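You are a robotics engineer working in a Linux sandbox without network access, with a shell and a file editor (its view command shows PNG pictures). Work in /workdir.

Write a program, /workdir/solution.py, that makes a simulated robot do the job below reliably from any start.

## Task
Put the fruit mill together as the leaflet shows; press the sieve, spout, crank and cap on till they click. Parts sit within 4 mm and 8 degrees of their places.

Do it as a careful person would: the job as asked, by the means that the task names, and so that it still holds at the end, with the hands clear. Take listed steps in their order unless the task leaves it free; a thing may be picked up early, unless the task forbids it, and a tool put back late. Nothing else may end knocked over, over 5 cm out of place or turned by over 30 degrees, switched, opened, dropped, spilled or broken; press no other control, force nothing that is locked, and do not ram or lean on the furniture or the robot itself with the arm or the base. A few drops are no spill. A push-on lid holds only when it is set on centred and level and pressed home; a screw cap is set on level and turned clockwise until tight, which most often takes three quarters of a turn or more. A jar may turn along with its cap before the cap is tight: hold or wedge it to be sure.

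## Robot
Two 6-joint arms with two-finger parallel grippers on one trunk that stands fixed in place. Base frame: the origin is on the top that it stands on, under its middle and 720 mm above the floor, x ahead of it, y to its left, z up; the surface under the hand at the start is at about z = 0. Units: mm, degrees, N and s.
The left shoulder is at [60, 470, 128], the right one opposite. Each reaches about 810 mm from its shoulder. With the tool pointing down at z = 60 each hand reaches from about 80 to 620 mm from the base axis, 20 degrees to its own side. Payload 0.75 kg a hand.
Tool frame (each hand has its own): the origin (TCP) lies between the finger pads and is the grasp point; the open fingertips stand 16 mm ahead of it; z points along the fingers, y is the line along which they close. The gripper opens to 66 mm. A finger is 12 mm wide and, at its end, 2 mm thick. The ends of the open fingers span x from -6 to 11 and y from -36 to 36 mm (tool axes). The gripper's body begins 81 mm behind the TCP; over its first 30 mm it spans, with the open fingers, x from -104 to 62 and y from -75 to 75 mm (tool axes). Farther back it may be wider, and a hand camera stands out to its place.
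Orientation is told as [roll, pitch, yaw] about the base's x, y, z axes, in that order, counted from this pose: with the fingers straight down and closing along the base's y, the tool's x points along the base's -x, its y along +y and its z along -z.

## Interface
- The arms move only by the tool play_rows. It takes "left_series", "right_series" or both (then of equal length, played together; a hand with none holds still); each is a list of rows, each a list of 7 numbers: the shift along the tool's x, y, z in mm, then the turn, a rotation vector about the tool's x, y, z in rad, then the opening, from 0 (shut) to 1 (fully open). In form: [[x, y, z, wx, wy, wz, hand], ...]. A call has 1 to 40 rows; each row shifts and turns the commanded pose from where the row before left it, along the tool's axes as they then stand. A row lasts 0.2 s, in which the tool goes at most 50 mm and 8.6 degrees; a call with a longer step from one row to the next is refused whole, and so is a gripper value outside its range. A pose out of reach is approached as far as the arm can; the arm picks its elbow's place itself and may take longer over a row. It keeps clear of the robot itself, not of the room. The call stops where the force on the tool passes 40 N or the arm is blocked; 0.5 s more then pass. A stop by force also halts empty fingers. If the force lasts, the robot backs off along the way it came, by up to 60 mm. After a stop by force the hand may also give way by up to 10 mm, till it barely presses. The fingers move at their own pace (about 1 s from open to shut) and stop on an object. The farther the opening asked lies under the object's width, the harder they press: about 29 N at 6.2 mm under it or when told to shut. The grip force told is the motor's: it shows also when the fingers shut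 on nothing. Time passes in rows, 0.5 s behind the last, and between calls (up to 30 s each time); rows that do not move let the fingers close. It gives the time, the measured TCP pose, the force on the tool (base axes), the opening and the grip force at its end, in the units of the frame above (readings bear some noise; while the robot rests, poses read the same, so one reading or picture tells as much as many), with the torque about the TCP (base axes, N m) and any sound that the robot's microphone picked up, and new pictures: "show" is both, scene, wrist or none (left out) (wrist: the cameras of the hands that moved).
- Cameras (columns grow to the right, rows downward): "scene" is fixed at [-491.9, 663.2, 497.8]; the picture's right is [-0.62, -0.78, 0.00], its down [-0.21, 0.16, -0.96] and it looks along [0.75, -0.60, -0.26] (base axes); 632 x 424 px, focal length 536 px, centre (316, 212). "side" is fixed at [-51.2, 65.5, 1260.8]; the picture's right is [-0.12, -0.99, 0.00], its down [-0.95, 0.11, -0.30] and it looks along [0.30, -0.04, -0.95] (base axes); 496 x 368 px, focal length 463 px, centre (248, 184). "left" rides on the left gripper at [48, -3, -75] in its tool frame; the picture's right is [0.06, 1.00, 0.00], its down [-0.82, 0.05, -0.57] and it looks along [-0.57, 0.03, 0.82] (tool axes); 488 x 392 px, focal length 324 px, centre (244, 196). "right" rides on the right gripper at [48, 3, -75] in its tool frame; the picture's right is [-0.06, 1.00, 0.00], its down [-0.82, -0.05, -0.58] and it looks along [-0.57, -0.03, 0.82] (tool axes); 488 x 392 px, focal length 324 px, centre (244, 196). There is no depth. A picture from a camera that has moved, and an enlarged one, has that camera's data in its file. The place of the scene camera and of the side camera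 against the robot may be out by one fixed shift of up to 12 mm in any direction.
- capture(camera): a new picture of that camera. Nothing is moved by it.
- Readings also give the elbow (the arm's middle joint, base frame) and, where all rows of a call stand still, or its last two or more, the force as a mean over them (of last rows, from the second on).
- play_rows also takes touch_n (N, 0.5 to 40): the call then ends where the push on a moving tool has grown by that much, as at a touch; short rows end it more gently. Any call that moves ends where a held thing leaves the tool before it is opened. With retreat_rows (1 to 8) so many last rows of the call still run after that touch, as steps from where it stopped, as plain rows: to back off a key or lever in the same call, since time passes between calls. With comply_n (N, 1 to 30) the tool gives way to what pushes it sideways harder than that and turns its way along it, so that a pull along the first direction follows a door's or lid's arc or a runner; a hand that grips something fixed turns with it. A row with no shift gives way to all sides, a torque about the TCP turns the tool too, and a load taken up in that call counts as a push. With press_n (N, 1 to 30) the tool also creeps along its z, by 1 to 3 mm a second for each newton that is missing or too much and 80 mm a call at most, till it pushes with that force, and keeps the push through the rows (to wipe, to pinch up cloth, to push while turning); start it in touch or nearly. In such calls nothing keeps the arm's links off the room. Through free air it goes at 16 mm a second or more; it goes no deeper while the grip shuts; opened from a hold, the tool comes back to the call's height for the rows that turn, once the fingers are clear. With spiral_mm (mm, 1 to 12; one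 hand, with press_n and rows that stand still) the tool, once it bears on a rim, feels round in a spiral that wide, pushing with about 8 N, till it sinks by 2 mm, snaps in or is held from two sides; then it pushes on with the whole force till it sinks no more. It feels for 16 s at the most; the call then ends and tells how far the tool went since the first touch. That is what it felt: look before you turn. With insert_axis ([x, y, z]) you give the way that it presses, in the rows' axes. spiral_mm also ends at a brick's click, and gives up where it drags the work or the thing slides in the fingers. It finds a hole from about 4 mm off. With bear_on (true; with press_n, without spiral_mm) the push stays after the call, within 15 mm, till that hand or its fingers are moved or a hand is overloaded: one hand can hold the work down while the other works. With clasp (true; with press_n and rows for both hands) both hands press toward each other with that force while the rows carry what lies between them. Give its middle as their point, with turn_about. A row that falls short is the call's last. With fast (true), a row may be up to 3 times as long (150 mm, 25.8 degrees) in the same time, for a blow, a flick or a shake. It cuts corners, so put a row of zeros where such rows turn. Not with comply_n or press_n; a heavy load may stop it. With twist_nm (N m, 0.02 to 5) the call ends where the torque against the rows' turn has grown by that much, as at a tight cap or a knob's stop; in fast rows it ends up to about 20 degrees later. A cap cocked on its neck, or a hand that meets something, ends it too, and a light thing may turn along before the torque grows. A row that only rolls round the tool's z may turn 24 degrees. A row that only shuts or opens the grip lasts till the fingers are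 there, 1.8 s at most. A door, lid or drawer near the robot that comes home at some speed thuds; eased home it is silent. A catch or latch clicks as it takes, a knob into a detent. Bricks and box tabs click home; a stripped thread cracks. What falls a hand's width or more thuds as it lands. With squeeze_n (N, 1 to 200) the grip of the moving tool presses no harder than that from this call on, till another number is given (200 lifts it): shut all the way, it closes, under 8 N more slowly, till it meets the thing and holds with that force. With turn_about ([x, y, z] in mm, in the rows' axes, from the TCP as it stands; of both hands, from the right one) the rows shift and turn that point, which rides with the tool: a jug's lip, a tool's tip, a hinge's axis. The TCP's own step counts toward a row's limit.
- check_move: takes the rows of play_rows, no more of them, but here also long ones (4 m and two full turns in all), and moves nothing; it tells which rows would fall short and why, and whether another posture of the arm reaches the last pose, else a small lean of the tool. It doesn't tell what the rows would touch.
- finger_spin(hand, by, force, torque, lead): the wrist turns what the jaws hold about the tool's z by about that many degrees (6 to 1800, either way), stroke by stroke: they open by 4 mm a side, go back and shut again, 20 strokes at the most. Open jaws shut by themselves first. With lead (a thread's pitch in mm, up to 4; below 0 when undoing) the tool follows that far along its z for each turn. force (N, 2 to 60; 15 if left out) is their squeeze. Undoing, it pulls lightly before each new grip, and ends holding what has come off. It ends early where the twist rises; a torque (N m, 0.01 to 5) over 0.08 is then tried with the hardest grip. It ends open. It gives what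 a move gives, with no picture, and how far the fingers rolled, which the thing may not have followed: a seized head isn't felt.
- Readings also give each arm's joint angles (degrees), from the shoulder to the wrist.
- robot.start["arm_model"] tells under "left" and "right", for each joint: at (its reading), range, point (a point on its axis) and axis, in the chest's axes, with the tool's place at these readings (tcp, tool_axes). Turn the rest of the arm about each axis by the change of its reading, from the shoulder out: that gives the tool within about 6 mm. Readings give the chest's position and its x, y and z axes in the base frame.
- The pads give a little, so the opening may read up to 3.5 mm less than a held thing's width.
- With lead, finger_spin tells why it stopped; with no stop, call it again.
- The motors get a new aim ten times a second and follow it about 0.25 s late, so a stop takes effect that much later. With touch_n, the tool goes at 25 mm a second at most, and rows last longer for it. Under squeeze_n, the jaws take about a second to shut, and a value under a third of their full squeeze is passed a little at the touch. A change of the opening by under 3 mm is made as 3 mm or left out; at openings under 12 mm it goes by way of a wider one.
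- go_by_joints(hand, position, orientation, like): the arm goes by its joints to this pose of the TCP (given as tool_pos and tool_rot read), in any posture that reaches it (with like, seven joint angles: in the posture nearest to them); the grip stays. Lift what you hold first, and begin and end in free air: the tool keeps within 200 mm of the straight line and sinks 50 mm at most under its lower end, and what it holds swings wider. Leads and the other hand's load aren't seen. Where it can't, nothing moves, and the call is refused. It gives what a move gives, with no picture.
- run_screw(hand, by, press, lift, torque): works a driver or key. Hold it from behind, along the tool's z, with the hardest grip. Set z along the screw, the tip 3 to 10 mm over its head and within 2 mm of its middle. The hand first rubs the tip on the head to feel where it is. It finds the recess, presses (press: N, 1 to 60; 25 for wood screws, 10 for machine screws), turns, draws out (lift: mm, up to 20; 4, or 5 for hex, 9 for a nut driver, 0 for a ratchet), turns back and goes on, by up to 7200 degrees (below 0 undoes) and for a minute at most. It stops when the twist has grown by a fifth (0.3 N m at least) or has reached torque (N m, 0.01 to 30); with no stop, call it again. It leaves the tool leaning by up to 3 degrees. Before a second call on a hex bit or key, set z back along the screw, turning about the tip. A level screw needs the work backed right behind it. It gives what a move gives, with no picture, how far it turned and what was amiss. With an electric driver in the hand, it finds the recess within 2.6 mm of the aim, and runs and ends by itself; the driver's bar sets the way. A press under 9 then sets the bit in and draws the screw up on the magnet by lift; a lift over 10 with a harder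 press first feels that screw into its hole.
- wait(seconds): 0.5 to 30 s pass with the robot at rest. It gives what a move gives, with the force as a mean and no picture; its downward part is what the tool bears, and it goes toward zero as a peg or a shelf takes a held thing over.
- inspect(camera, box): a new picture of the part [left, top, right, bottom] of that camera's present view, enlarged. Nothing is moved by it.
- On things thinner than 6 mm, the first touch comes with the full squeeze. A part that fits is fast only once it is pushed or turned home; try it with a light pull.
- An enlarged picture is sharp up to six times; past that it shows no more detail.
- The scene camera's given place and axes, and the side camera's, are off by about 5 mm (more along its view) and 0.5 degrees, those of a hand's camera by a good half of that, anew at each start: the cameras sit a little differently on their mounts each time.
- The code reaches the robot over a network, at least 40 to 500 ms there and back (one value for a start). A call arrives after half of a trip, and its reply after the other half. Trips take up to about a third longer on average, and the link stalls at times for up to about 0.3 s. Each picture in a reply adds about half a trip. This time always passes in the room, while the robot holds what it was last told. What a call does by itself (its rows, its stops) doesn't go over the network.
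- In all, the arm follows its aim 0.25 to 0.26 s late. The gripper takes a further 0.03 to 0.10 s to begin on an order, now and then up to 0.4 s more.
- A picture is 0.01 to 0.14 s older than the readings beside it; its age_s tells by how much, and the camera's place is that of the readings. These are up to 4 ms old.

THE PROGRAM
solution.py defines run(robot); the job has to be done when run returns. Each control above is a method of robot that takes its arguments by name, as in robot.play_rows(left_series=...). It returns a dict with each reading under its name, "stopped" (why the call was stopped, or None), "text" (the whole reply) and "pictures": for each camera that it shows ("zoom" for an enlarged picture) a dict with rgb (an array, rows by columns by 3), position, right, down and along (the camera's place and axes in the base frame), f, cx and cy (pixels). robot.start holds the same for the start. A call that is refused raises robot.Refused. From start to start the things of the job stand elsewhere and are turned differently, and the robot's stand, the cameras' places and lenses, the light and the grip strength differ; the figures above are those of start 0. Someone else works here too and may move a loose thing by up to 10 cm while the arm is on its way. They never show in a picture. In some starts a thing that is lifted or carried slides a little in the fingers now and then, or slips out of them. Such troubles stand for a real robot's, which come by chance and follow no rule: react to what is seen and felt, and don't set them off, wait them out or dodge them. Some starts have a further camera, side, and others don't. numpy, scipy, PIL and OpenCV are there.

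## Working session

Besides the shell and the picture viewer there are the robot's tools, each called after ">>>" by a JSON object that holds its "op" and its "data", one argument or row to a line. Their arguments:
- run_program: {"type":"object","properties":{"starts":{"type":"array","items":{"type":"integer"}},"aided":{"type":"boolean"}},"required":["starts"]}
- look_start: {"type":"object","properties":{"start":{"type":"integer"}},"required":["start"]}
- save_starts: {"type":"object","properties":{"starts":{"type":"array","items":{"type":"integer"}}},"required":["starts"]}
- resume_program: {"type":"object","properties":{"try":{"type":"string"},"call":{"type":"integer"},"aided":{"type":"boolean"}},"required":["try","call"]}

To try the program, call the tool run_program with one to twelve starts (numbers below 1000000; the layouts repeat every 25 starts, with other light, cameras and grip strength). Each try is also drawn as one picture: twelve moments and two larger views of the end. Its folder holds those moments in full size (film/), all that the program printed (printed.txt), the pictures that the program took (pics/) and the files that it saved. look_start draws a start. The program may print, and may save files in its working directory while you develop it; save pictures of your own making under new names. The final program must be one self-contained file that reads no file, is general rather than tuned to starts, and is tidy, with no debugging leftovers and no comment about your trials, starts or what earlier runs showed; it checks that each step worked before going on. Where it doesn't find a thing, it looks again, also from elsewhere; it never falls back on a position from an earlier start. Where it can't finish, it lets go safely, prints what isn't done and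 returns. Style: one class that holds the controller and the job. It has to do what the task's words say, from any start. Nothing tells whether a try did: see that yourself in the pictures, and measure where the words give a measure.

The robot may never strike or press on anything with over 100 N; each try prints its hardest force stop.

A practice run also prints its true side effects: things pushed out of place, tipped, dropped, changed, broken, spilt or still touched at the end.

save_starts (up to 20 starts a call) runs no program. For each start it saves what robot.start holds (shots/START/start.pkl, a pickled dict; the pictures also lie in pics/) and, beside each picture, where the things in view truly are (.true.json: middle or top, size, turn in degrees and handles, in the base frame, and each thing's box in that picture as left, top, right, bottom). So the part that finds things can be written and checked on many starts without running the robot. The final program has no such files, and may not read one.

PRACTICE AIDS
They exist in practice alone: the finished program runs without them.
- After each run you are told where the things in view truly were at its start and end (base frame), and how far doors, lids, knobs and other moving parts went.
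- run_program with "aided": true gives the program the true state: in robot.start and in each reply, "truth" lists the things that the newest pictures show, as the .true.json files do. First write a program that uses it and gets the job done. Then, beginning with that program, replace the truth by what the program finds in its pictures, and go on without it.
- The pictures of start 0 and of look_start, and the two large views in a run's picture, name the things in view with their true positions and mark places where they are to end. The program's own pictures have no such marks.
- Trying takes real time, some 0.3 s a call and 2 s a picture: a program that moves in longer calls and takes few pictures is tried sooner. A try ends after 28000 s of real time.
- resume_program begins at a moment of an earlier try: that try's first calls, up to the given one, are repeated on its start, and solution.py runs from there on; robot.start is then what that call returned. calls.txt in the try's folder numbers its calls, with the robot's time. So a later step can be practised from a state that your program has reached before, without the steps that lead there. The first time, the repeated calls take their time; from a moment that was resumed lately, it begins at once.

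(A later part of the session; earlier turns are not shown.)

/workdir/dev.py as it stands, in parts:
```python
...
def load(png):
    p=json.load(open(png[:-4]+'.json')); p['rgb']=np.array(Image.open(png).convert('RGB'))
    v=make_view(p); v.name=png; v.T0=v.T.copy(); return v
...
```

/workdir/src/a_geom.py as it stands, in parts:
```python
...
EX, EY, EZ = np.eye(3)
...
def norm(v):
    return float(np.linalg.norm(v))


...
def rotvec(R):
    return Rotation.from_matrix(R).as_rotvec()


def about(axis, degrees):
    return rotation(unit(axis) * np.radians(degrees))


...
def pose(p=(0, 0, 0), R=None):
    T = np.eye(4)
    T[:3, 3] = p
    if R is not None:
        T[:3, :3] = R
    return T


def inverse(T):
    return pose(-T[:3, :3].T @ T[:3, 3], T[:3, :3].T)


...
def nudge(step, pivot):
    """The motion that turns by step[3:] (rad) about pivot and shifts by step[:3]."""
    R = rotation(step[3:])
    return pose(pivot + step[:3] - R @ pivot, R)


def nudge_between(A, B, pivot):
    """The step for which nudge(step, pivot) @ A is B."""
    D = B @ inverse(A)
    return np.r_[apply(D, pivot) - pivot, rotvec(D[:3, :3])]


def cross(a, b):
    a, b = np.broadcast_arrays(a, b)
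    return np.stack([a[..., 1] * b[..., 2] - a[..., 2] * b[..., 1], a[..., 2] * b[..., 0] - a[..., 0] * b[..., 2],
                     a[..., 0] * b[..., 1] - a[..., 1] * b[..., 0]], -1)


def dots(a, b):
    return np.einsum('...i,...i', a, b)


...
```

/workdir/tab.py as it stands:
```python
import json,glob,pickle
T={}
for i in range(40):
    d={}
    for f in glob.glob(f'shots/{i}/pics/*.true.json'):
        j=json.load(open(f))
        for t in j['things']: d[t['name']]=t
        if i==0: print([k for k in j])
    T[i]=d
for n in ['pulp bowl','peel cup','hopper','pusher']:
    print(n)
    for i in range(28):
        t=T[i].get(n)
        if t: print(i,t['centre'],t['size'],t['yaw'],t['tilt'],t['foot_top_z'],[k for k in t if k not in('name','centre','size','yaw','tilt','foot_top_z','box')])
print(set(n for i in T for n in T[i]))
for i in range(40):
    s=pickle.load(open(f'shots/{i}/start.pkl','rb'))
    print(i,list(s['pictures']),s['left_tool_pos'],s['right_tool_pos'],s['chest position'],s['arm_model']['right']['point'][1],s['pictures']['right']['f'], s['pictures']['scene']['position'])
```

```bash
cd /workdir && cat > kin.py <<'EOF'
R0=np.diag([-1.,1,-1])
def tool_pose(r,h): return pose(r[h+'_tool_pos'],Rotation.from_euler('xyz',r[h+'_tool_rot'],degrees=True).as_matrix()@R0)
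SH={'left':vec(60,470,128),'right':vec(60,-470,128)}
def Ry(a): c,s=np.cos(a),np.sin(a); return np.array([[c,0,s],[0,1,0],[-s,0,c]])
def Rz(a): c,s=np.cos(a),np.sin(a); return np.array([[c,-s,0],[s,c,0],[0,0,1]])
def Rx(a): c,s=np.cos(a),np.sin(a); return np.array([[1,0,0],[0,c,-s],[0,s,c]])
TOOL=np.array([[0,0,1],[0,1,0],[-1,0,0.]])
def fk(h,q,full=False):
    R1=Rz(q[0]); R2=R1@Ry(q[1]); e=SH[h]+R2@vec(60,0,300)
    R3=R2@Ry(q[2]-np.pi/2); w=e+R3@vec(300,0,0)
    R4=R3@Rx(q[3]); R5=R4@Ry(q[4]); R6=R5@Rx(q[5])
    T=pose(w+R6@vec(199.7,0,0),R6@TOOL)
    if full: return T,np.array([SH[h],SH[h],e,w,w,w]),np.array([EZ,R1[:,1],R1[:,1],R3[:,0],R4[:,1],R5[:,0]])
    return T
def ik(h,T,near=None):
    w=T[:3,3]-199.7*T[:3,2]-SH[h]
    q0=np.arctan2(w[1],w[0]); r=np.hypot(w[0],w[1]); d=norm(w); a=np.hypot(60,300); b=300
    if d>a+b: return None
    q1=np.arctan2(r,w[2])-np.arccos((a*a+d*d-b*b)/(2*a*d))-np.arctan2(60,300)
    q2=np.pi-np.arccos((a*a+b*b-d*d)/(2*a*b))+np.arctan2(60,300)
    W=(Rz(q0)@Ry(q1+q2-np.pi/2)).T@T[:3,:3]@TOOL.T
    q4=np.arccos(np.clip(W[0,0],-1,1)); q3=np.arctan2(W[1,0],-W[2,0]); q5=np.arctan2(W[0,1],W[0,2])
    return vec(q0,q1,q2,q3,q4,q5)
def joints(r,h):
    q=np.radians(np.delete(r[h+'_joint angles'],2))
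    return q*vec(-1,1,1,-1,1,-1) if h=='left' else q
EOF
cat > t11.py <<'EOF'
exec(open('dev.py').read()); exec(open('kin.py').read())
L=pickle.load(open('runs/007_start4/log.pkl','rb'))
for l in L[::8]:
    r=l['r']; h=l['h']; T=tool_pose(r,h); q=joints(r,h); F=fk(h,q)
    d=nudge_between(F,T,F[:3,3]); print(h,np.degrees(q),d[:3],np.degrees(d[3:]),np.degrees(ik(h,T)-q))
EOF
python3 t11.py
```

```text
right [ 14.5 -55.5 137.8   0.   97.5  14.4] [ 0.06  0.18 -0.37] [ 0.05 -0.11  0.  ] [ 0.06 -0.08  0.09  0.02 -0.13  0.06]
right [ 36.5 -15.5 109.5  17.6 109.3  38.5] [-0.6  -0.31 -0.38] [-0.06  0.07 -0.07] [ 0.   -0.08  0.17  0.03 -0.02  0.08]
right [ 28.5 -27.5 123.9  13.6  69.5 -45. ] [-0.32  0.2  -0.2 ] [ 0.12  0.06 -0.06] [-0.02 -0.04  0.09  0.14 -0.06  0.02]
right [ 60.7  27.7  66.3  -7.4  97.7 -29.3] [ 0.33 -0.43 -0.29] [ 0.01 -0.11 -0.04] [-0.03 -0.09  0.2  -0.08 -0.17  0.04]
right [60.6 37.1 51.8 -0.1 90.  40.4] [-0.56 -0.13  0.02] [-0.04 -0.01  0.01] [ 0.06 -0.09  0.15 -0.03 -0.04  0.05]
left [-30.3  11.9 101.6 -25.7  55.8  72.4] [-0.44  0.07  0.29] [ 0.02  0.01 -0.01] [-0.03 -0.08  0.05  0.03  0.04 -0.05]
left [-52.6  13.7 100.7 -19.4  47.6  48.5] [-0.37  0.71  0.18] [-0.01  0.01  0.08] [ 0.01 -0.16  0.2  -0.   -0.06 -0.05]
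left [-31.6  26.4  80.3 -23.8  61.9  68. ] [-0.36 -0.09  0.28] [ 0.01 -0.02  0.02] [-0.04 -0.08  0.07  0.03 -0.02 -0.07]
left [-68.4  27.4  45.1   0.5 109.7 -22.8] [-0.26  0.48  0.  ] [-0.02 -0.04  0.02] [-0.02 -0.21  0.36  0.02 -0.18 -0.03]
```

```bash
cd /workdir && cat > t12.py <<'EOF'
exec(open('dev.py').read()); exec(open('kin.py').read())
from scipy.optimize import least_squares
G,L=pickle.load(open('all_cal2.pkl','rb'))
s=pickle.load(open('shots/4/start.pkl','rb'))
def campose(p):
    axes=np.c_[p['right'],p['down'],p['along']]; u,_,vt=np.linalg.svd(axes); return pose(p['position'],u@vt)
s2=pickle.load(open('shots/2/start.pkl','rb'))
def torques(h,q):
    T,P,A=fk(h,q,True)
    tcp=T[:3,3]; w=P[3]; e=P[2]; sh=P[0]
    ms=[(0.8,(sh+e)/2,1),(0.9,(e+w)/2,2),(0.9,w+(tcp-w)*0.45,5)]
    t=np.zeros(6)
    for m,c,last in ms:
        for j in range(last+1): t[j]+=A[j]@np.cross(c-P[j],-9.81*m*EZ)/1000
    return t
for sc,h,st in((4,'right',s),(4,'left',s),(2,'right',s2)):
    X=inverse(tool_pose(st,h))@campose(st['pictures'][h])
    D=[]
    for vs in L:
        name,T,k=vs[0]
        if k!=sc or h not in name: continue
        T0=campose(json.load(open(name[:-4]+'.json'))); q=ik(h,T0@inverse(X))
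        if sc==4: T=T.copy(); T[:3,3]=vec(355,0,0)+(T[:3,3]-vec(355,0,0))*0.995
        D.append((q,T,name,torques(h,q)))
    for mode in ('off','off+eye','off+eye+sag','off+eye+sag+gain'):
        def res(x,pr=True):
            out=[]
            for q,T,_,t in D:
                qq=q+x[:6]
                if 'sag' in mode: qq=qq+x[12:18]*t
                if 'gain' in mode: qq=qq+x[24:30]*q
                F=fk(h,qq)@(nudge(x[6:12],X[:3,3]) if 'eye' in mode else np.eye(4))@X
                if sc==2: F=nudge(x[18:24],vec(354,-180,0))@F
                d=nudge_between(F,T,T[:3,3]); out.append(np.r_[d[:3],np.degrees(d[3:])*4])
            out=np.array(out)
            return np.r_[out.ravel(),x[:6]/0.1,x[6:9]/3,x[9:12]/0.006,x[12:18]/0.05,x[18:24]/vec(5,5,0.01,1e-4,1e-4,0.02),x[24:30]/0.02] if pr else out
        r=least_squares(res,np.zeros(30),loss='soft_l1'); o=res(r.x,False); x=r.x
        print(sc,h,mode,len(D),'rms mm',o[:,:3].std(0),'deg',o[:,3:].std(0)/4,'med',np.median(abs(o),0))
        print('   off',np.degrees(x[:6]),'eye',x[6:9],np.degrees(x[9:12]),'sag',np.degrees(x[12:18]),'mill',x[18:20],np.degrees(x[23]).round(2),'gain',x[24:30]*100)
EOF
time python3 t12.py
```

```text
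4 right off 33 rms mm [1.13 1.36 0.68] deg [0.24 0.2  0.16] med [0.79 0.86 0.57 0.86 0.64 0.44]
   off [ 0.46  0.32 -0.82 -1.78  0.58  0.92] eye [0. 0. 0.] [0. 0. 0.] sag [0. 0. 0. 0. 0. 0.] mill [0. 0.] 0.0 gain [0. 0. 0. 0. 0. 0.]
4 right off+eye 33 rms mm [0.95 0.85 0.73] deg [0.2  0.13 0.09] med [0.67 0.51 0.61 0.56 0.34 0.34]
   off [ 0.65  0.39 -0.38 -1.94  0.01  1.11] eye [-0.13 -1.4  -2.92] [-0.26  0.    0.02] sag [0. 0. 0. 0. 0. 0.] mill [0. 0.] 0.0 gain [0. 0. 0. 0. 0. 0.]
4 right off+eye+sag 33 rms mm [0.94 0.85 0.69] deg [0.2  0.13 0.09] med [0.71 0.52 0.47 0.53 0.33 0.25]
   off [ 0.65  0.34 -1.38 -1.95 -0.03  1.12] eye [-0.25 -1.43 -3.11] [-0.28  0.02  0.02] sag [ 0.    0.    0.27 -0.14 -0.33  0.  ] mill [0. 0.] 0.0 gain [0. 0. 0. 0. 0. 0.]
4 right off+eye+sag+gain 33 rms mm [0.72 0.84 0.49] deg [0.18 0.14 0.13] med [0.43 0.54 0.35 0.51 0.41 0.44]
   off [ 0.82  0.07 -1.71 -1.95 -0.08  1.14] eye [-0.04 -1.59 -3.43] [-0.26  0.01  0.02] sag [ 0.    0.06  0.22  0.57 -0.42  0.  ] mill [-0. -0.] -0.0 gain [-0.31 -0.27  0.53  0.59  0.06 -0.1 ]
4 left off 23 rms mm [0.89 2.48 1.62] deg [0.12 0.11 0.15] med [0.52 1.03 1.35 0.35 0.35 0.37]
   off [ 0.61 -1.47  1.27 -2.93 -1.6   3.79] eye [0. 0. 0.] [0. 0. 0.] sag [0. 0. 0. 0. 0. 0.] mill [0. 0.] 0.0 gain [0. 0. 0. 0. 0. 0.]
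4 left off+eye 23 rms mm [0.65 1.   1.27] deg [0.12 0.1  0.13] med [0.27 0.54 0.95 0.31 0.19 0.32]
   off [ 0.84 -0.99  0.63 -2.87 -1.46  3.93] eye [ 2.79 -2.69 -1.61] [0.14 0.04 0.03] sag [0. 0. 0. 0. 0. 0.] mill [0. 0.] 0.0 gain [0. 0. 0. 0. 0. 0.]
4 left off+eye+sag 23 rms mm [0.67 0.92 1.23] deg [0.12 0.09 0.13] med [0.24 0.45 0.79 0.32 0.28 0.33]
   off [ 0.85 -1.22 -0.63 -2.89 -1.39  3.94] eye [ 2.56 -2.73 -1.33] [0.15 0.01 0.03] sag [-0.    0.02  0.34  0.28 -0.42  0.  ] mill [0. 0.] 0.0 gain [0. 0. 0. 0. 0. 0.]
4 left off+eye+sag+gain 23 rms mm [0.59 0.71 1.22] deg [0.11 0.09 0.11] med [0.34 0.53 0.73 0.36 0.24 0.34]
   off [ 0.81 -1.48  1.18 -2.92 -0.56  3.98] eye [ 2.77 -2.87 -1.1 ] [0.13 0.01 0.03] sag [-0.    0.09  0.07  0.48 -1.14 -0.  ] mill [-0. -0.] 0.0 gain [-0.11 -1.44 -0.89 -0.03 -1.1  -0.16]
2 right off 21 rms mm [2.23 3.26 3.57] deg [0.57 0.3  0.33] med [1.96 2.05 0.93 1.48 0.44 0.63]
   off [-1.76 -0.39 -0.79  5.06  0.12  4.  ] eye [-0. -0. -0.] [ 0. -0. -0.] sag [ 0. -0. -0.  0. -0. -0.] mill [-3.31 -7.42] 0.32 gain [0. 0. 0. 0. 0. 0.]
2 right off+eye 21 rms mm [0.95 1.05 3.39] deg [0.54 0.34 0.22] med [0.28 0.54 0.28 0.46 0.25 0.52]
   off [-1.78 -0.41  0.07  5.15 -0.6   3.96] eye [ 3.32 -0.19 -5.09] [ 0.24 -0.17  0.02] sag [-0. -0. -0.  0.  0.  0.] mill [-2.   -5.34] 0.44 gain [0. 0. 0. 0. 0. 0.]
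2 right off+eye+sag 21 rms mm [0.88 1.13 3.1 ] deg [0.5  0.31 0.22] med [0.34 0.57 0.31 0.47 0.31 0.51]
   off [-1.76 -0.23 -1.57  5.13 -0.71  3.97] eye [ 3.3  -0.11 -5.64] [ 0.23 -0.18  0.01] sag [-0.   -0.02  0.43 -0.21 -0.29 -0.  ] mill [-2.12 -5.59] 0.44 gain [0. 0. 0. 0. 0. 0.]
2 right off+eye+sag+gain 21 rms mm [0.89 0.95 2.72] deg [0.41 0.28 0.2 ] med [0.59 0.31 0.26 0.39 0.34 0.33]
   off [-2.18 -2.08 -1.12  5.13  0.85  3.97] eye [ 2.94 -0.19 -3.54] [ 0.27 -0.15  0.02] sag [-0.    0.3   0.17 -0.65 -1.13  0.  ] mill [-1.67 -4.79] 0.45 gain [ 0.81 -2.68  0.41 -0.76 -1.36 -0.01]
real	0m15.409s
user	0m15.529s
sys	0m0.056s
```

```bash
cd /workdir && cat > mkexp.py <<'EOF'
import sys
open('solution.py','w').write(open('src/a_geom.py').read()+'\n'+open('kin.py').read()+'\n'+open('exp2_base.py').read()+'\n'+open(sys.argv[1]).read())
EOF
cat > exp2_base.py <<'EOF'
import pickle
np.set_printoptions(precision=2,suppress=True,linewidth=200)
def ori(yaw,tilt=0,roll=0): return about(EZ,yaw)@about(EX,roll)@about(EY,-tilt)@R0
class X:
    def __init__(s,robot):
        s.robot=robot; s.r=robot.start; s.cmd={h:tool_pose(s.r,h) for h in('left','right')}; s.g={'left':1.,'right':1.}; s.log=[]
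    def rows(s,h,poses):
        rows=[]
        for T in poses:
            D=inverse(s.cmd[h])@T; rows.append([float(x) for x in np.r_[D[:3,3],rotvec(D[:3,:3]),s.g[h]]]); s.cmd[h]=T
        return rows
    def play(s,h,poses,tag='',show='none',**k):
        for i in range(0,len(poses),40):
            s.r=s.robot.play_rows(**{h+'_series':s.rows(h,poses[i:i+40])},show=show if i+40>=len(poses) else 'none',**k)
        if s.r['stopped'] or 'short' in s.r['text'] or 'reach' in s.r['text']: print(tag,s.r['text'][:300])
        s.note(h,tag)
    def note(s,h,tag):
        r={k:v for k,v in s.r.items() if k not in('pictures','truth')}
        r['cams']={c:{k:v for k,v in p.items() if k!='rgb'} for c,p in s.r.get('pictures',{}).items()}
        s.log.append(dict(tag=tag,h=h,cmd=s.cmd[h],r=r))
    def goq(s,h,q,tag='',**k):
        q0=ik(h,s.cmd[h]); n=int(np.degrees(abs(q-q0)).max()/3)+1
        s.play(h,[fk(h,q0+(q-q0)*(i+1)/n) for i in range(n)],tag,**k)
    def go(s,h,T,tag='',**k): s.goq(h,ik(h,T),tag,**k)
    def wait(s,h,t,tag='wait'):
        s.r=s.robot.wait(seconds=t); s.note(h,tag)
    def save(s): pickle.dump(s.log,open('log.pkl','wb'))
EOF
cat > e1.py <<'EOF'
def run(robot):
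    x=X(robot)
    for h,T in(('right',pose((354,-330,230),ori(90,25))),('left',pose((354,-60,250),ori(-90,45)))):
        if h=='left': x.go('right',pose((330,-470,300),ori(0,0)))
        q0=ik(h,T); d=np.radians(1)
        x.goq(h,q0+2*d,'a',show='wrist'); x.goq(h,q0,'b',show='wrist'); x.wait(h,1); x.wait(h,3)
        for i in range(1,11): x.goq(h,q0+0.15*i*d,'up',show='wrist')
        x.wait(h,1); x.wait(h,3)
        for i in range(1,11): x.goq(h,q0+(1.5-0.15*i)*d,'down',show='wrist')
        for sg in(1,-1):
            x.goq(h,q0+2*sg*d,'pre')
            seq=[]
            for k,a in enumerate(np.linspace(1.0,0,10)): seq+=[fk(h,q0-sg*a*d*(-1)**k)]*2
            x.play(h,seq,'dither',show='wrist')
        for sg in(1,-1):
            x.goq(h,q0+2*sg*d,'pre')
            x.goq(h,q0,'back'); x.wait(h,10); x.wait(h,20)
    x.go('left',pose((300,350,300),ori(0,0)))
    x.go('right',pose((300,-470,330),ori(0,60)))
    for g in(1,0.8,0.6,0.4,0.2,0.0):
        x.g['right']=g; x.play('right',[x.cmd['right']]*3,'grip',show='wrist')
    x.g['right']=1.
    x.go('right',pose((300,-60,330),ori(90,75)),'face')
    for T in(pose((300,80,330),ori(-90,60)),pose((260,120,400),ori(-90,30)),pose((300,100,230),ori(-90,85))):
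        x.go('left',T,'look',show='both')
    x.go('left',pose((300,120,330),ori(-90,60)))
    for R in (ori(0,0),ori(90,0),ori(0,60)):
        x.go('right',pose((300,-120,260),R),'side',show='scene'); x.robot.capture(camera='left')
    x.save()
EOF
python3 mkexp.py e1.py && python3 -c "
exec(open('solution.py').read())
for h,T in(('right',pose((354,-330,230),ori(90,25))),('left',pose((354,-60,250),ori(-90,45))),('right',pose((300,-470,330),ori(0,60))),('right',pose((300,-60,330),ori(90,75))),('left',pose((300,80,330),ori(-90,60))),('left',pose((260,120,400),ori(-90,30))),('left',pose((300,100,230),ori(-90,85))),('right',pose((300,-120,260),ori(0,60)))): print(np.degrees(ik(h,T)))"; python3 tab.py | head -30 | cut -c1-220
```

```text
[ 10.71 -11.29 105.68  24.83  81.51 -82.12]
[-52.9   26.66  59.12 -29.74  59.3   44.39]
[  0.   -57.16 129.95   0.    47.21   0.  ]
[ 42.13  -6.06 105.84  78.56  46.96 -89.45]
[-42.13  -6.88  97.49 -52.45  54.11  66.26]
[-51.36  -0.51  61.73 -18.25  94.28  33.29]
[ -35.48   -0.8   128.01 -109.06   59.12  130.91]
[ 79.15   0.77 102.2  -62.08  74.28  96.12]
['time_s', 'things']
['time_s', 'things']
['time_s', 'things']
['time_s', 'things']
pulp bowl
0 [463.0, -277.0, 24.0] [84.0, 82.0, 48.0] 107.0 0 [0.0, 48.0] []
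1 [266.0, -413.0, 24.0] [84.0, 82.0, 48.0] 37.0 0 [0.0, 48.0] []
2 [239.0, -186.0, 24.0] [84.0, 82.0, 48.0] 175.0 0 [0.0, 48.0] []
3 [134.0, -261.0, 24.0] [84.0, 82.0, 48.0] -14.0 0 [0.0, 48.0] []
4 [256.0, -447.0, 24.0] [84.0, 82.0, 48.0] 40.0 0 [0.0, 48.0] []
5 [233.0, -454.0, 24.0] [84.0, 82.0, 48.0] 82.0 0 [0.0, 48.0] []
6 [406.0, -321.0, 24.0] [84.0, 82.0, 48.0] 169.0 0 [0.0, 48.0] []
7 [220.0, -389.0, 24.0] [84.0, 82.0, 48.0] 98.0 0 [0.0, 48.0] []
8 [161.0, -105.0, 24.0] [84.0, 82.0, 48.0] 173.0 0 [0.0, 48.0] []
9 [233.0, -467.0, 24.0] [84.0, 82.0, 48.0] 5.0 0 [0.0, 48.0] []
10 [206.0, -398.0, 24.0] [84.0, 82.0, 48.0] 50.0 0 [0.0, 48.0] []
11 [404.0, -349.0, 24.0] [84.0, 82.0, 48.0] -93.0 0 [0.0, 48.0] []
12 [393.0, -213.0, 24.0] [84.0, 82.0, 48.0] -27.0 0 [0.0, 48.0] []
13 [127.0, -192.0, 24.0] [84.0, 82.0, 48.0] -80.0 0 [0.0, 48.0] []
14 [414.0, -315.0, 24.0] [84.0, 82.0, 48.0] 94.0 0 [0.0, 48.0] []
15 [113.0, -228.0, 24.0] [84.0, 82.0, 48.0] -69.0 0 [0.0, 48.0] []
16 [226.0, -429.0, 24.0] [84.0, 82.0, 48.0] -86.0 0 [0.0, 48.0] []
17 [130.0, -162.0, 24.0] [84.0, 82.0, 48.0] -88.0 0 [0.0, 48.0] []
18 [152.0, -276.0, 24.0] [84.0, 82.0, 48.0] -126.0 0 [0.0, 48.0] []
19 [228.0, -455.0, 24.0] [84.0, 82.0, 48.0] 174.0 0 [0.0, 48.0] []
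20 [159.0, -222.0, 24.0] [84.0, 82.0, 48.0] -130.0 0 [0.0, 48.0] []
21 [222.0, -405.0, 24.0] [84.0, 82.0, 48.0] -24.0 0 [0.0, 48.0] []
22 [222.0, -335.0, 24.0] [84.0, 82.0, 48.0] 18.0 0 [0.0, 48.0] []
23 [394.0, -444.0, 24.0] [84.0, 82.0, 48.0] -105.0 0 [0.0, 48.0] []
24 [404.0, -281.0, 24.0] [84.0, 82.0, 48.0] 39.0 0 [0.0, 48.0] []
```

>>> {"op": "run_program", "data": {
  "starts": [4]
}}

```text
start 4: the program crashed; ended at 37 s after 28 calls; force stops 0; side effects: none; picture: runs/008_start4/film.png
truly, at the start (base frame, mm): pulp bowl middle [256.0, -447.0, 24.0], turned 40.0 degrees; peel cup middle [472.0, -374.0, 26.0], turned -40.0 degrees; auger middle [228.0, 12.0, 40.0], turned -100.0 degrees; mill seal middle [404.0, 73.0, 40.0], turned -17.0 degrees; brass collar middle [385.0, 19.0, 40.0], turned -129.0 degrees; hopper middle [206.0, -304.0, 37.0], turned -111.0 degrees; pusher middle [490.0, -277.0, 49.0], turned 127.0 degrees; cone sieve middle [312.0, 56.0, 40.0], turned 84.0 degrees; peel spout middle [304.0, -45.0, 40.0], turned 84.0 degrees; crank middle [431.0, -59.0, 41.0], turned -4.0 degrees; crank cap middle [465.0, 23.0, 40.0], turned 89.0 degrees; leaflet middle [634.0, 502.0, 133.0], turned -90.0 degrees; press handle middle [415.0, 312.0, 17.0], turned -90.0 degrees; hopper holder middle [425.0, -505.0, 11.0], turned -90.0 degrees; drain disc middle [330.0, 322.0, 13.0], turned -90.0 degrees; washer middle [245.0, 332.0, 19.0], turned -90.0 degrees
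truly, at the end (base frame, mm): pulp bowl middle [256.0, -447.0, 24.0], turned 40.0 degrees; peel cup middle [472.0, -374.0, 26.0], turned -40.0 degrees; auger middle [228.0, 12.0, 40.0], turned -100.0 degrees; mill seal middle [404.0, 73.0, 40.0], turned -17.0 degrees; brass collar middle [385.0, 19.0, 40.0], turned -129.0 degrees; hopper middle [206.0, -304.0, 37.0], turned -111.0 degrees; pusher middle [490.0, -277.0, 49.0], turned 127.0 degrees; cone sieve middle [312.0, 56.0, 40.0], turned 84.0 degrees; peel spout middle [304.0, -45.0, 40.0], turned 84.0 degrees; crank middle [431.0, -59.0, 41.0], turned -4.0 degrees; crank cap middle [465.0, 23.0, 40.0], turned 89.0 degrees; hopper holder middle [425.0, -505.0, 11.0], turned -90.0 degrees; leaflet middle [634.0, 502.0, 133.0], turned -90.0 degrees; press handle middle [415.0, 312.0, 17.0], turned -90.0 degrees; drain disc middle [330.0, 322.0, 13.0], turned -90.0 degrees; washer middle [245.0, 332.0, 19.0], turned -90.0 degrees
Traceback (most recent call last):
  File "solution.py", line 307, in run
    x.play(h,seq,'dither',show='wrist')
    ~~~~~~^^^^^^^^^^^^^^^^^^^^^^^^^^^^^
  File "solution.py", line 279, in play
    s.r=s.robot.play_rows(**{h+'_series':s.rows(h,poses[i:i+40])},show=show if i+40>=len(poses) else 'none',**k)
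        ~~~~~~~~~~~~~~~~~^^^^^^^^^^^^^^^^^^^^^^^^^^^^^^^^^^^^^^^^^^^^^^^^^^^^^^^^^^^^^^^^^^^^^^^^^^^^^^^^^^^^^^^
Refused: row 1 steps farther than a row can; nothing moved
```

```bash
cd /workdir && sed -i "s/x.goq(h,q0+2\*sg\*d,'pre')/x.goq(h,q0+1.2*sg*d,'pre')/" e1.py && python3 mkexp.py e1.py
```

```text
(no output)
```

>>> {"op": "run_program", "data": {
  "starts": [4],
  "aided": true
}}

```text
start 4: the program crashed; ended at 153 s after 67 calls; force stops 0; side effects: none; picture: runs/009_start4/film.png
truly, at the start (base frame, mm): pulp bowl middle [256.0, -447.0, 24.0], turned 40.0 degrees; peel cup middle [472.0, -374.0, 26.0], turned -40.0 degrees; auger middle [228.0, 12.0, 40.0], turned -100.0 degrees; mill seal middle [404.0, 73.0, 40.0], turned -17.0 degrees; brass collar middle [385.0, 19.0, 40.0], turned -129.0 degrees; hopper middle [206.0, -304.0, 37.0], turned -111.0 degrees; pusher middle [490.0, -277.0, 49.0], turned 127.0 degrees; cone sieve middle [312.0, 56.0, 40.0], turned 84.0 degrees; peel spout middle [304.0, -45.0, 40.0], turned 84.0 degrees; crank middle [431.0, -59.0, 41.0], turned -4.0 degrees; crank cap middle [465.0, 23.0, 40.0], turned 89.0 degrees; leaflet middle [634.0, 502.0, 133.0], turned -90.0 degrees; press handle middle [415.0, 312.0, 17.0], turned -90.0 degrees; hopper holder middle [425.0, -505.0, 11.0], turned -90.0 degrees; drain disc middle [330.0, 322.0, 13.0], turned -90.0 degrees; washer middle [245.0, 332.0, 19.0], turned -90.0 degrees
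truly, at the end (base frame, mm): pulp bowl middle [256.0, -447.0, 24.0], turned 40.0 degrees; peel cup middle [472.0, -374.0, 26.0], turned -40.0 degrees; auger middle [228.0, 12.0, 40.0], turned -100.0 degrees; mill seal middle [404.0, 73.0, 40.0], turned -17.0 degrees; brass collar middle [385.0, 19.0, 40.0], turned -129.0 degrees; hopper middle [206.0, -304.0, 37.0], turned -111.0 degrees; pusher middle [490.0, -277.0, 49.0], turned 127.0 degrees; cone sieve middle [312.0, 56.0, 40.0], turned 84.0 degrees; peel spout middle [304.0, -45.0, 40.0], turned 84.0 degrees; crank middle [431.0, -59.0, 41.0], turned -4.0 degrees; crank cap middle [465.0, 23.0, 40.0], turned 89.0 degrees; drying rack middle [356.0, 2.0, 17.0], turned -94.0 degrees; spindle middle [335.0, 207.0, 65.0], turned -90.0 degrees; hopper holder middle [425.0, -505.0, 11.0], turned -90.0 degrees; wing nut middle [415.0, 204.0, 19.0], turned -90.0 degrees; leaflet middle [634.0, -210.0, 133.0], turned -90.0 degrees
Traceback (most recent call last):
  File "solution.py", line 307, in run
    x.play(h,seq,'dither',show='wrist')
    ~~~~~~^^^^^^^^^^^^^^^^^^^^^^^^^^^^^
  File "solution.py", line 279, in play
    s.r=s.robot.play_rows(**{h+'_series':s.rows(h,poses[i:i+40])},show=show if i+40>=len(poses) else 'none',**k)
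        ~~~~~~~~~~~~~~~~~^^^^^^^^^^^^^^^^^^^^^^^^^^^^^^^^^^^^^^^^^^^^^^^^^^^^^^^^^^^^^^^^^^^^^^^^^^^^^^^^^^^^^^^
Refused: row 1 steps farther than a row can; nothing moved
```

```bash
cd /workdir && sed -i "s/q0+1.2\*sg\*d/q0+0.8*sg*d/; s/np.linspace(1.0,0,10)/np.linspace(0.7,0,10)/" e1.py && python3 mkexp.py e1.py
```

```text
(no output)
```

>>> {"op": "run_program", "data": {
  "starts": [4],
  "aided": true
}}

```text
start 4: the program ran to its end; ended at 305 s after 98 calls; force stops 0; side effects: none; picture: runs/010_start4/film.png
truly, at the start (base frame, mm): pulp bowl middle [256.0, -447.0, 24.0], turned 40.0 degrees; peel cup middle [472.0, -374.0, 26.0], turned -40.0 degrees; auger middle [228.0, 12.0, 40.0], turned -100.0 degrees; mill seal middle [404.0, 73.0, 40.0], turned -17.0 degrees; brass collar middle [385.0, 19.0, 40.0], turned -129.0 degrees; hopper middle [206.0, -304.0, 37.0], turned -111.0 degrees; pusher middle [490.0, -277.0, 49.0], turned 127.0 degrees; cone sieve middle [312.0, 56.0, 40.0], turned 84.0 degrees; peel spout middle [304.0, -45.0, 40.0], turned 84.0 degrees; crank middle [431.0, -59.0, 41.0], turned -4.0 degrees; crank cap middle [465.0, 23.0, 40.0], turned 89.0 degrees; leaflet middle [634.0, 502.0, 133.0], turned -90.0 degrees; press handle middle [415.0, 312.0, 17.0], turned -90.0 degrees; hopper holder middle [425.0, -505.0, 11.0], turned -90.0 degrees; drain disc middle [330.0, 322.0, 13.0], turned -90.0 degrees; washer middle [245.0, 332.0, 19.0], turned -90.0 degrees
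truly, at the end (base frame, mm): pulp bowl middle [256.0, -447.0, 24.0], turned 40.0 degrees; peel cup middle [472.0, -374.0, 26.0], turned -40.0 degrees; auger middle [228.0, 12.0, 40.0], turned -100.0 degrees; mill seal middle [404.0, 73.0, 40.0], turned -17.0 degrees; brass collar middle [385.0, 19.0, 40.0], turned -129.0 degrees; hopper middle [206.0, -304.0, 37.0], turned -111.0 degrees; pusher middle [490.0, -277.0, 49.0], turned 127.0 degrees; cone sieve middle [312.0, 56.0, 40.0], turned 84.0 degrees; peel spout middle [304.0, -45.0, 40.0], turned 84.0 degrees; crank middle [431.0, -59.0, 41.0], turned -4.0 degrees; crank cap middle [465.0, 23.0, 40.0], turned 89.0 degrees; spindle middle [335.0, 207.0, 65.0], turned -90.0 degrees; drying rack middle [356.0, 2.0, 17.0], turned -94.0 degrees; wing nut middle [250.0, 204.0, 19.0], turned -90.0 degrees; wing nut middle [415.0, 204.0, 19.0], turned -90.0 degrees; washer middle [245.0, 267.0, 19.0], turned -90.0 degrees
```

```bash
cd /workdir && cat > t13.py <<'EOF'
exec(open('dev.py').read()); exec(open('kin.py').read())
L=pickle.load(open('runs/010_start4/log.pkl','rb'))
s=pickle.load(open('shots/4/start.pkl','rb'))
def campose(p):
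    axes=np.c_[p['right'],p['down'],p['along']]; u,_,vt=np.linalg.svd(axes); return pose(p['position'],u@vt)
Xs={}
for h in('left','right'):
    Xs[h]=np.mean([inverse(tool_pose(l['r'],h))@campose(l['r']['cams'][h]) for l in L if h in l['r']['cams']],0)
    u,_,vt=np.linalg.svd(Xs[h][:3,:3]); Xs[h][:3,:3]=u@vt; print(Xs[h].round(4).tolist())
for l in L[:78]:
    r=l['r']; h=l['h']
    T=campose(r['cams'][h])@inverse(Xs[h]) if h in r['cams'] else tool_pose(r,h)
    q=ik(h,T); qc=ik(h,l['cmd'])
    F,P,A=fk(h,q,True); f=np.array(r.get(h+'_mean force',r[h+'_ft_force'])); tau=dots(np.cross(A,F[:3,3]-P),f)/1000+A@np.array(r[h+'_torque'])
    print(h[0],l['tag'].ljust(6),'q-cmd',np.degrees(q-qc),'dp',T[:3,3]-l['cmd'][:3,3],'tau',tau)
EOF
python3 t13.py; cat runs/010_start4/printed.txt
```

```text
[[0.0587, -0.8166, -0.5742, 47.7133], [0.9983, 0.0482, 0.0335, -2.7634], [0.0003, -0.5752, 0.818, -75.8412], [0.0, 0.0, 0.0, 1.0]]
[[-0.0603, -0.8166, -0.5741, 47.6218], [0.9982, -0.0488, -0.0354, 2.3608], [0.0009, -0.5752, 0.818, -75.8172], [0.0, 0.0, 0.0, 1.0]]
r a      q-cmd [ 0.14 -0.54 -0.62 -0.21  0.41  0.38] dp [-0.18  0.13  5.81] tau [ 0.11 -0.99 -1.48  0.4  -0.17  0.03]
r b      q-cmd [ 0.45  1.3   0.07 -0.14  0.8   0.77] dp [-1.89  1.86 -7.82] tau [ 0.03  1.66  1.51 -0.33  0.17  0.01]
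r wait   q-cmd [ 0.43  1.29 -0.18 -0.26  0.8   0.8 ] dp [-0.9  1.6 -6.6] tau [ 0.07  1.61  1.41 -0.25  0.13  0.04]
r wait   q-cmd [ 0.4   1.11 -0.25 -0.23  0.67  0.78] dp [-0.4  1.6 -5.2] tau [ 0.01  1.31  0.82 -0.13 -0.12  0.05]
r up     q-cmd [ 0.22  0.93 -0.43 -0.42  0.3   0.54] dp [ 1.74  0.27 -3.41] tau [-0.29  0.54 -1.09  0.11 -1.15  0.03]
r up     q-cmd [ 0.07  0.81 -0.59 -0.42  0.12  0.39] dp [ 3.06 -0.31 -1.87] tau [-0.67 -0.09 -2.04  0.09 -1.23 -0.  ]
r up     q-cmd [-0.01  0.58 -0.4  -0.22 -0.02  0.25] dp [ 2.59 -0.27 -1.37] tau [-0.43 -0.25 -2.34  0.29 -1.38 -0.03]
r up     q-cmd [ 0.02  0.45 -0.45 -0.36 -0.1   0.12] dp [ 2.82 -0.48 -0.58] tau [-0.48 -0.21 -1.27  0.05 -0.87  0.02]
r up     q-cmd [-0.01  0.29 -0.55 -0.44  0.04  0.16] dp [ 2.58 -0.95  0.75] tau [-0.2  -0.57 -1.16  0.07 -0.62 -0.06]
r up     q-cmd [-0.05  0.11 -0.42 -0.5  -0.09  0.16] dp [ 2.39 -1.4   0.89] tau [-0.55 -0.48 -1.77  0.05 -0.9  -0.04]
r up     q-cmd [ 0.04 -0.03 -0.41 -0.57 -0.23  0.25] dp [ 2.39 -1.15  1.51] tau [-0.67 -0.6  -2.05  0.09 -1.05 -0.05]
r up     q-cmd [-0.07 -0.19 -0.39 -0.44 -0.23  0.23] dp [ 2.29 -1.33  2.48] tau [-0.22 -0.59 -1.61  0.26 -0.81 -0.  ]
r up     q-cmd [-0.19 -0.32 -0.36 -0.27 -0.23 -0.1 ] dp [ 2.23 -1.47  3.19] tau [-0.76 -0.69 -1.59 -0.03 -0.83 -0.  ]
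r up     q-cmd [-0.02 -0.46 -0.39 -0.42 -0.35  0.15] dp [ 2.23 -1.06  3.87] tau [-0.16 -0.69 -1.04  0.14 -0.38 -0.06]
r wait   q-cmd [ 0.03 -0.44 -0.3  -0.45 -0.38  0.22] dp [ 1.86 -0.91  3.25] tau [-0.24 -0.77 -0.98  0.16 -0.24 -0.01]
r wait   q-cmd [ 0.05 -0.4  -0.23 -0.41 -0.28  0.18] dp [ 1.26 -0.81  2.75] tau [-0.08 -0.72 -0.7   0.16 -0.05 -0.  ]
r down   q-cmd [ 0.09 -0.25 -0.04 -0.26 -0.12  0.19] dp [ 0.05 -0.36  1.16] tau [-0.06 -0.27 -0.37  0.07  0.07  0.  ]
r down   q-cmd [ 0.16 -0.09  0.08 -0.17  0.06  0.36] dp [-0.94  0.15 -0.17] tau [ 0.04  0.1   0.66 -0.08  0.49  0.05]
r down   q-cmd [ 0.18  0.05  0.24 -0.26  0.12  0.36] dp [-1.57 -0.17 -1.94] tau [0.57 0.57 1.41 0.04 0.81 0.05]
r down   q-cmd [ 0.13  0.18  0.33 -0.17  0.28  0.29] dp [-2.11 -0.22 -2.96] tau [ 0.38  1.09  1.87 -0.31  0.55  0.03]
r down   q-cmd [ 0.23  0.35  0.35 -0.06  0.34  0.29] dp [-2.44  0.66 -3.86] tau [ 0.46  1.03  2.41 -0.34  1.14  0.04]
r down   q-cmd [0.17 0.5  0.34 0.03 0.49 0.09] dp [-2.59  0.64 -4.49] tau [ 0.39  1.43  2.38 -0.33  0.83  0.04]
r down   q-cmd [ 0.04  0.57  0.45 -0.04  0.31  0.2 ] dp [-1.86 -0.19 -5.61] tau [ 0.52  1.32  1.76 -0.1   0.47 -0.01]
r down   q-cmd [ 0.15  0.76  0.36 -0.12  0.43  0.33] dp [-1.85  0.16 -6.28] tau [ 0.38  1.33  1.7  -0.12  0.45  0.04]
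r down   q-cmd [ 0.19  0.9   0.23 -0.16  0.56  0.27] dp [-1.64  0.37 -6.48] tau [ 0.17  1.46  1.93 -0.32  0.51  0.05]
r down   q-cmd [-0.11  1.03  0.3  -0.05  0.43  0.19] dp [-0.51 -0.8  -7.4 ] tau [ 0.01  1.3   0.84 -0.2  -0.09 -0.02]
r pre    q-cmd [-0.46  0.19 -0.41 -0.22 -0.14 -0.52] dp [ 3.54 -2.56  0.84] tau [ 0.02 -0.66 -1.55  0.35 -0.82 -0.04]
r dither q-cmd [-0.33  0.9  -0.15 -0.13 -0.02 -0.35] dp [ 3.   -1.72 -4.35] tau [-0.46 -0.21 -1.59  0.11 -0.87  0.04]
r pre    q-cmd [ 0.21  1.31  0.57 -0.05  0.16  0.37] dp [ -0.64   0.97 -10.56] tau [-0.12  1.39  1.15 -0.32  0.11  0.01]
r dither q-cmd [-0.1   0.47 -0.07 -0.09  0.12  0.13] dp [ 0.91 -0.66 -2.35] tau [ 0.02  0.22 -0.34  0.03 -0.46 -0.01]
r pre    q-cmd [-0.25 -0.36 -0.46 -0.14 -0.23 -0.28] dp [ 2.54 -1.36  4.24] tau [-0.41 -0.75 -1.17  0.04 -0.53 -0.05]
r back   q-cmd [ 0.13  0.43  0.38 -0.02  0.18  0.33] dp [-1.5  0.4 -4.5] tau [ 0.41  1.27  2.5  -0.27  1.06  0.08]
r wait   q-cmd [-0.    0.38  0.03 -0.1   0.15  0.3 ] dp [ 0.1 -0.3 -2.4] tau [ 0.21  0.6   1.01 -0.1   0.4   0.04]
r wait   q-cmd [-0.04  0.27 -0.07 -0.17  0.    0.27] dp [ 0.9 -0.6 -1.3] tau [ 0.    0.18  0.09  0.   -0.01  0.04]
r pre    q-cmd [0.05 1.07 0.57 0.16 0.49 0.1 ] dp [-1.94  0.57 -9.06] tau [ 0.56  1.55  1.62 -0.    0.34  0.03]
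r back   q-cmd [-0.05  0.29 -0.3  -0.26 -0.37  0.09] dp [ 3.1 -0.6 -0.2] tau [-0.45 -0.39 -2.24  0.25 -1.42 -0.04]
r wait   q-cmd [ 0.09  0.2  -0.07 -0.3  -0.14  0.35] dp [ 1.  -0.3 -1.1] tau [-0.36 -0.07 -0.86  0.01 -0.68  0.01]
r wait   q-cmd [ 0.14  0.13  0.01 -0.28 -0.03  0.29] dp [ 0.1 -0.1 -1.2] tau [-0.13  0.1  -0.26 -0.   -0.28  0.  ]
r        q-cmd [ 0.05  0.71  0.56  0.4  -0.07 -0.26] dp [ 1.   1.6 -6.2] tau [ 0.07  1.38  1.14  0.08 -0.48 -0.02]
l a      q-cmd [-0.   -0.15  0.59  1.36  0.57 -0.35] dp [ 0.29  4.84 -5.24] tau [-1.07  0.63  2.94  0.23  2.51  0.  ]
l b      q-cmd [-0.12  1.69  1.79  1.34 -0.07  0.01] dp [  1.32   2.13 -32.28] tau [0.51 2.42 1.46 0.53 0.32 0.05]
l wait   q-cmd [-0.18  1.59  1.57  1.22 -0.23 -0.12] dp [  1.1   1.  -29.2] tau [0.05 2.42 1.66 0.39 0.49 0.03]
l wait   q-cmd [-0.25  1.45  1.42  1.23 -0.2  -0.15] dp [  0.5   0.6 -26.8] tau [ 0.45  1.77  0.66  0.33 -0.1   0.05]
l up     q-cmd [-0.42  1.29  1.22  0.98 -0.44 -0.24] dp [ -0.97  -1.18 -22.91] tau [-0.14  1.32  0.37  0.1  -0.31  0.02]
l up     q-cmd [-0.48  1.13  1.05  0.84 -0.52 -0.3 ] dp [ -1.59  -1.85 -19.63] tau [-0.11  1.18  0.92  0.1   0.14 -0.04]
l up     q-cmd [-0.49  1.    0.52  1.14 -0.33 -0.41] dp [ -0.86  -1.86 -15.23] tau [-0.39  2.14  3.    0.36  1.56 -0.06]
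l up     q-cmd [-0.48  0.78  0.46  0.97 -0.51 -0.27] dp [ -0.84  -2.18 -11.99] tau [-0.02  1.23  0.55  0.06 -0.15 -0.05]
l up     q-cmd [-0.5   0.72  0.1   1.14 -0.22 -0.46] dp [-0.97 -2.05 -9.5 ] tau [-0.95  0.77  1.62 -0.03  1.04 -0.03]
l up     q-cmd [-0.5   0.54  0.02  1.13 -0.39 -0.39] dp [-0.63 -2.26 -6.75] tau [-0.1  -0.77 -0.57 -0.17 -0.29 -0.01]
l up     q-cmd [-0.47  0.38 -0.1   0.99 -0.41 -0.43] dp [-0.63 -2.38 -4.04] tau [-0.01 -1.39 -1.72 -0.3  -1.06 -0.04]
l up     q-cmd [-0.58  0.27 -0.2   1.15 -0.39 -0.56] dp [-1.29 -2.7  -2.42] tau [ 0.2  -1.2  -1.59 -0.28 -1.01 -0.02]
l up     q-cmd [-0.45  0.08  0.02  1.04  0.17 -0.49] dp [-2.21 -0.46 -2.75] tau [-1.06  0.32  1.98  0.02  1.54  0.03]
l up     q-cmd [-0.38 -0.05  0.16  0.82 -0.06 -0.12] dp [-1.89 -0.43 -1.7 ] tau [ 0.44 -2.06 -1.87 -0.2  -0.72  0.  ]
l wait   q-cmd [-0.32 -0.03  0.2   0.79 -0.09 -0.09] dp [-1.37 -0.16 -2.03] tau [-0.3  -0.8  -0.25 -0.11  0.1   0.02]
l wait   q-cmd [-0.32  0.03  0.26  0.81 -0.1  -0.12] dp [-1.27 -0.06 -3.13] tau [-0.36 -0.6  -0.04 -0.11  0.23 -0.  ]
l down   q-cmd [-0.15  0.21  0.37  0.97  0.19 -0.02] dp [-0.16  1.6  -6.47] tau [-0.09  0.39  0.7   0.05  0.53 -0.03]
l down   q-cmd [-0.04  0.39  0.24  0.97  0.4  -0.04] dp [ 0.71  2.1  -7.78] tau [-0.77  1.59  2.94  0.39  1.91  0.05]
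l down   q-cmd [-0.12  0.5   0.39  1.08  0.19  0.01] dp [ 0.63  1.54 -9.78] tau [ 0.58 -0.15 -0.31  0.08 -0.08  0.01]
l down   q-cmd [-0.17  0.69  0.21  1.39  0.45 -0.28] dp [  0.69   1.6  -11.39] tau [-0.2   1.16  1.64  0.22  0.98 -0.  ]
l down   q-cmd [-0.09  0.8   0.55  1.25  0.3  -0.07] dp [  1.14   2.03 -14.49] tau [0.4  1.46 1.09 0.38 0.44 0.04]
l down   q-cmd [-0.06  0.99  0.4   1.24  0.53 -0.04] dp [  1.27   1.95 -15.83] tau [-0.8   1.79  2.77  0.35  1.78  0.07]
l down   q-cmd [-0.1   1.08  0.22  1.26  0.66 -0.12] dp [  1.06   1.49 -15.73] tau [-0.26  1.53  2.61  0.47  1.76  0.08]
l down   q-cmd [-0.09  1.27 -0.15  1.27  0.69 -0.24] dp [  1.86   0.56 -15.22] tau [0.42 0.63 0.89 0.32 0.65 0.03]
l down   q-cmd [ 0.02  1.37  0.05  1.16  0.43 -0.03] dp [  3.16   0.65 -17.06] tau [ 0.54  0.07 -0.93  0.07 -0.72  0.05]
l down   q-cmd [-0.12  1.53  0.06  1.32  0.58 -0.1 ] dp [  2.08   0.17 -19.47] tau [0.48 1.35 1.03 0.32 0.43 0.01]
l pre    q-cmd [-0.32  0.67 -0.17  0.75 -0.1  -0.21] dp [-0.09 -1.94 -6.68] tau [ 0.35 -1.82 -2.52 -0.41 -1.55 -0.05]
l dither q-cmd [-0.28  1.36 -0.09  1.11  0.36 -0.51] dp [  0.69  -1.44 -15.85] tau [ 0.15  0.4  -0.58  0.05 -0.69  0.05]
l pre    q-cmd [-0.25  2.04  0.89  1.39  0.35 -0.2 ] dp [  1.38  -0.71 -30.52] tau [0.02 2.23 1.72 0.45 0.7  0.06]
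l dither q-cmd [-0.13  1.29  0.19  1.12  0.19 -0.2 ] dp [  2.07  -0.32 -16.82] tau [ 0.64 -0.17 -1.51 -0.02 -1.22  0.04]
l pre    q-cmd [-0.37  0.43 -0.08  0.92 -0.38 -0.32] dp [ 0.11 -1.94 -4.68] tau [ 0.32 -1.16 -2.11 -0.38 -1.52 -0.09]
l back   q-cmd [-0.06  1.21  0.84  1.51  0.23 -0.11] dp [  2.4   2.  -21.2] tau [-0.25  1.02  1.17  0.25  0.71  0.08]
l wait   q-cmd [-0.11  1.09  0.38  1.15  0.33 -0.12] dp [  1.5   0.7 -16.4] tau [0.11 1.15 0.82 0.29 0.19 0.05]
l wait   q-cmd [-0.09  0.83  0.37  0.95  0.25  0.02] dp [  1.1   0.7 -13.1] tau [ 0.07  0.53  0.09  0.08 -0.16  0.03]
l pre    q-cmd [-0.15  1.67  0.64  1.35  0.64 -0.15] dp [  1.38   0.39 -25.42] tau [-0.21  1.62  1.47  0.33  0.75  0.07]
l back   q-cmd [-0.25  0.79  0.26  0.49 -0.18  0.01] dp [ -0.2  -1.7 -10.5] tau [ 0.88 -0.8  -2.27 -0.24 -1.86 -0.06]
l wait   q-cmd [-0.2   0.73  0.47  0.74 -0.01 -0.02] dp [  0.   -0.3 -12.1] tau [ 0.28 -0.27 -1.41 -0.16 -1.16  0.03]
l wait   q-cmd [-0.15  0.47  0.82  0.71 -0.08  0.14] dp [ -0.2   0.8 -11.7] tau [ 0.28 -0.03 -0.75 -0.09 -0.67 -0.02]
l        q-cmd [-0.48  0.93 -0.22  0.41 -0.4   0.31] dp [ 3.8 -2.9 -3.3] tau [-0.47  0.3  -2.02 -0.35 -1.72  0.02]
```

```bash
cd /workdir && ls runs/010_start4/pics/*.png | tail -24 | xargs -n1 basename | tr '\n' ' '; cat mont.py
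```

```text
079_left.png 080_left.png 081_left.png 082_left.png 084_left.png 087_left.png 102_right.png 103_right.png 105_right.png 106_right.png 107_right.png 108_right.png 110_left.png 110_scene.png 111_left.png 111_scene.png 112_left.png 112_scene.png 115_scene.png 116_left.png 117_scene.png 118_left.png 120_scene.png 121_left.png import sys
from PIL import Image, ImageDraw
def mont(files,out,cols=3,scale=1.0,label=True):
    ims=[Image.open(f).convert('RGB') for f in files]
    w=max(i.width for i in ims); h=max(i.height for i in ims)
    rows=(len(ims)+cols-1)//cols
    W=Image.new('RGB',(w*cols,h*rows))
    for k,(i,f) in enumerate(zip(ims,files)):
        if label: ImageDraw.Draw(i).text((2,2),f.split('/')[-1],fill=(0,255,0))
        W.paste(i,((k%cols)*w,(k//cols)*h))
    if scale!=1: W=W.resize((int(W.width*scale),int(W.height*scale)),Image.LANCZOS)
    W.save(out)
if __name__=='__main__':
    mont(sys.argv[3:],'/workdir/pics/m.png',int(sys.argv[1]),float(sys.argv[2]))
```

```bash
cd /workdir/runs/010_start4/pics && python3 /workdir/mont.py 3 1.0 102_right.png 105_right.png 108_right.png 110_left.png 111_left.png 112_left.png 116_left.png 118_left.png 121_left.png
```

```text
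(no output)
```

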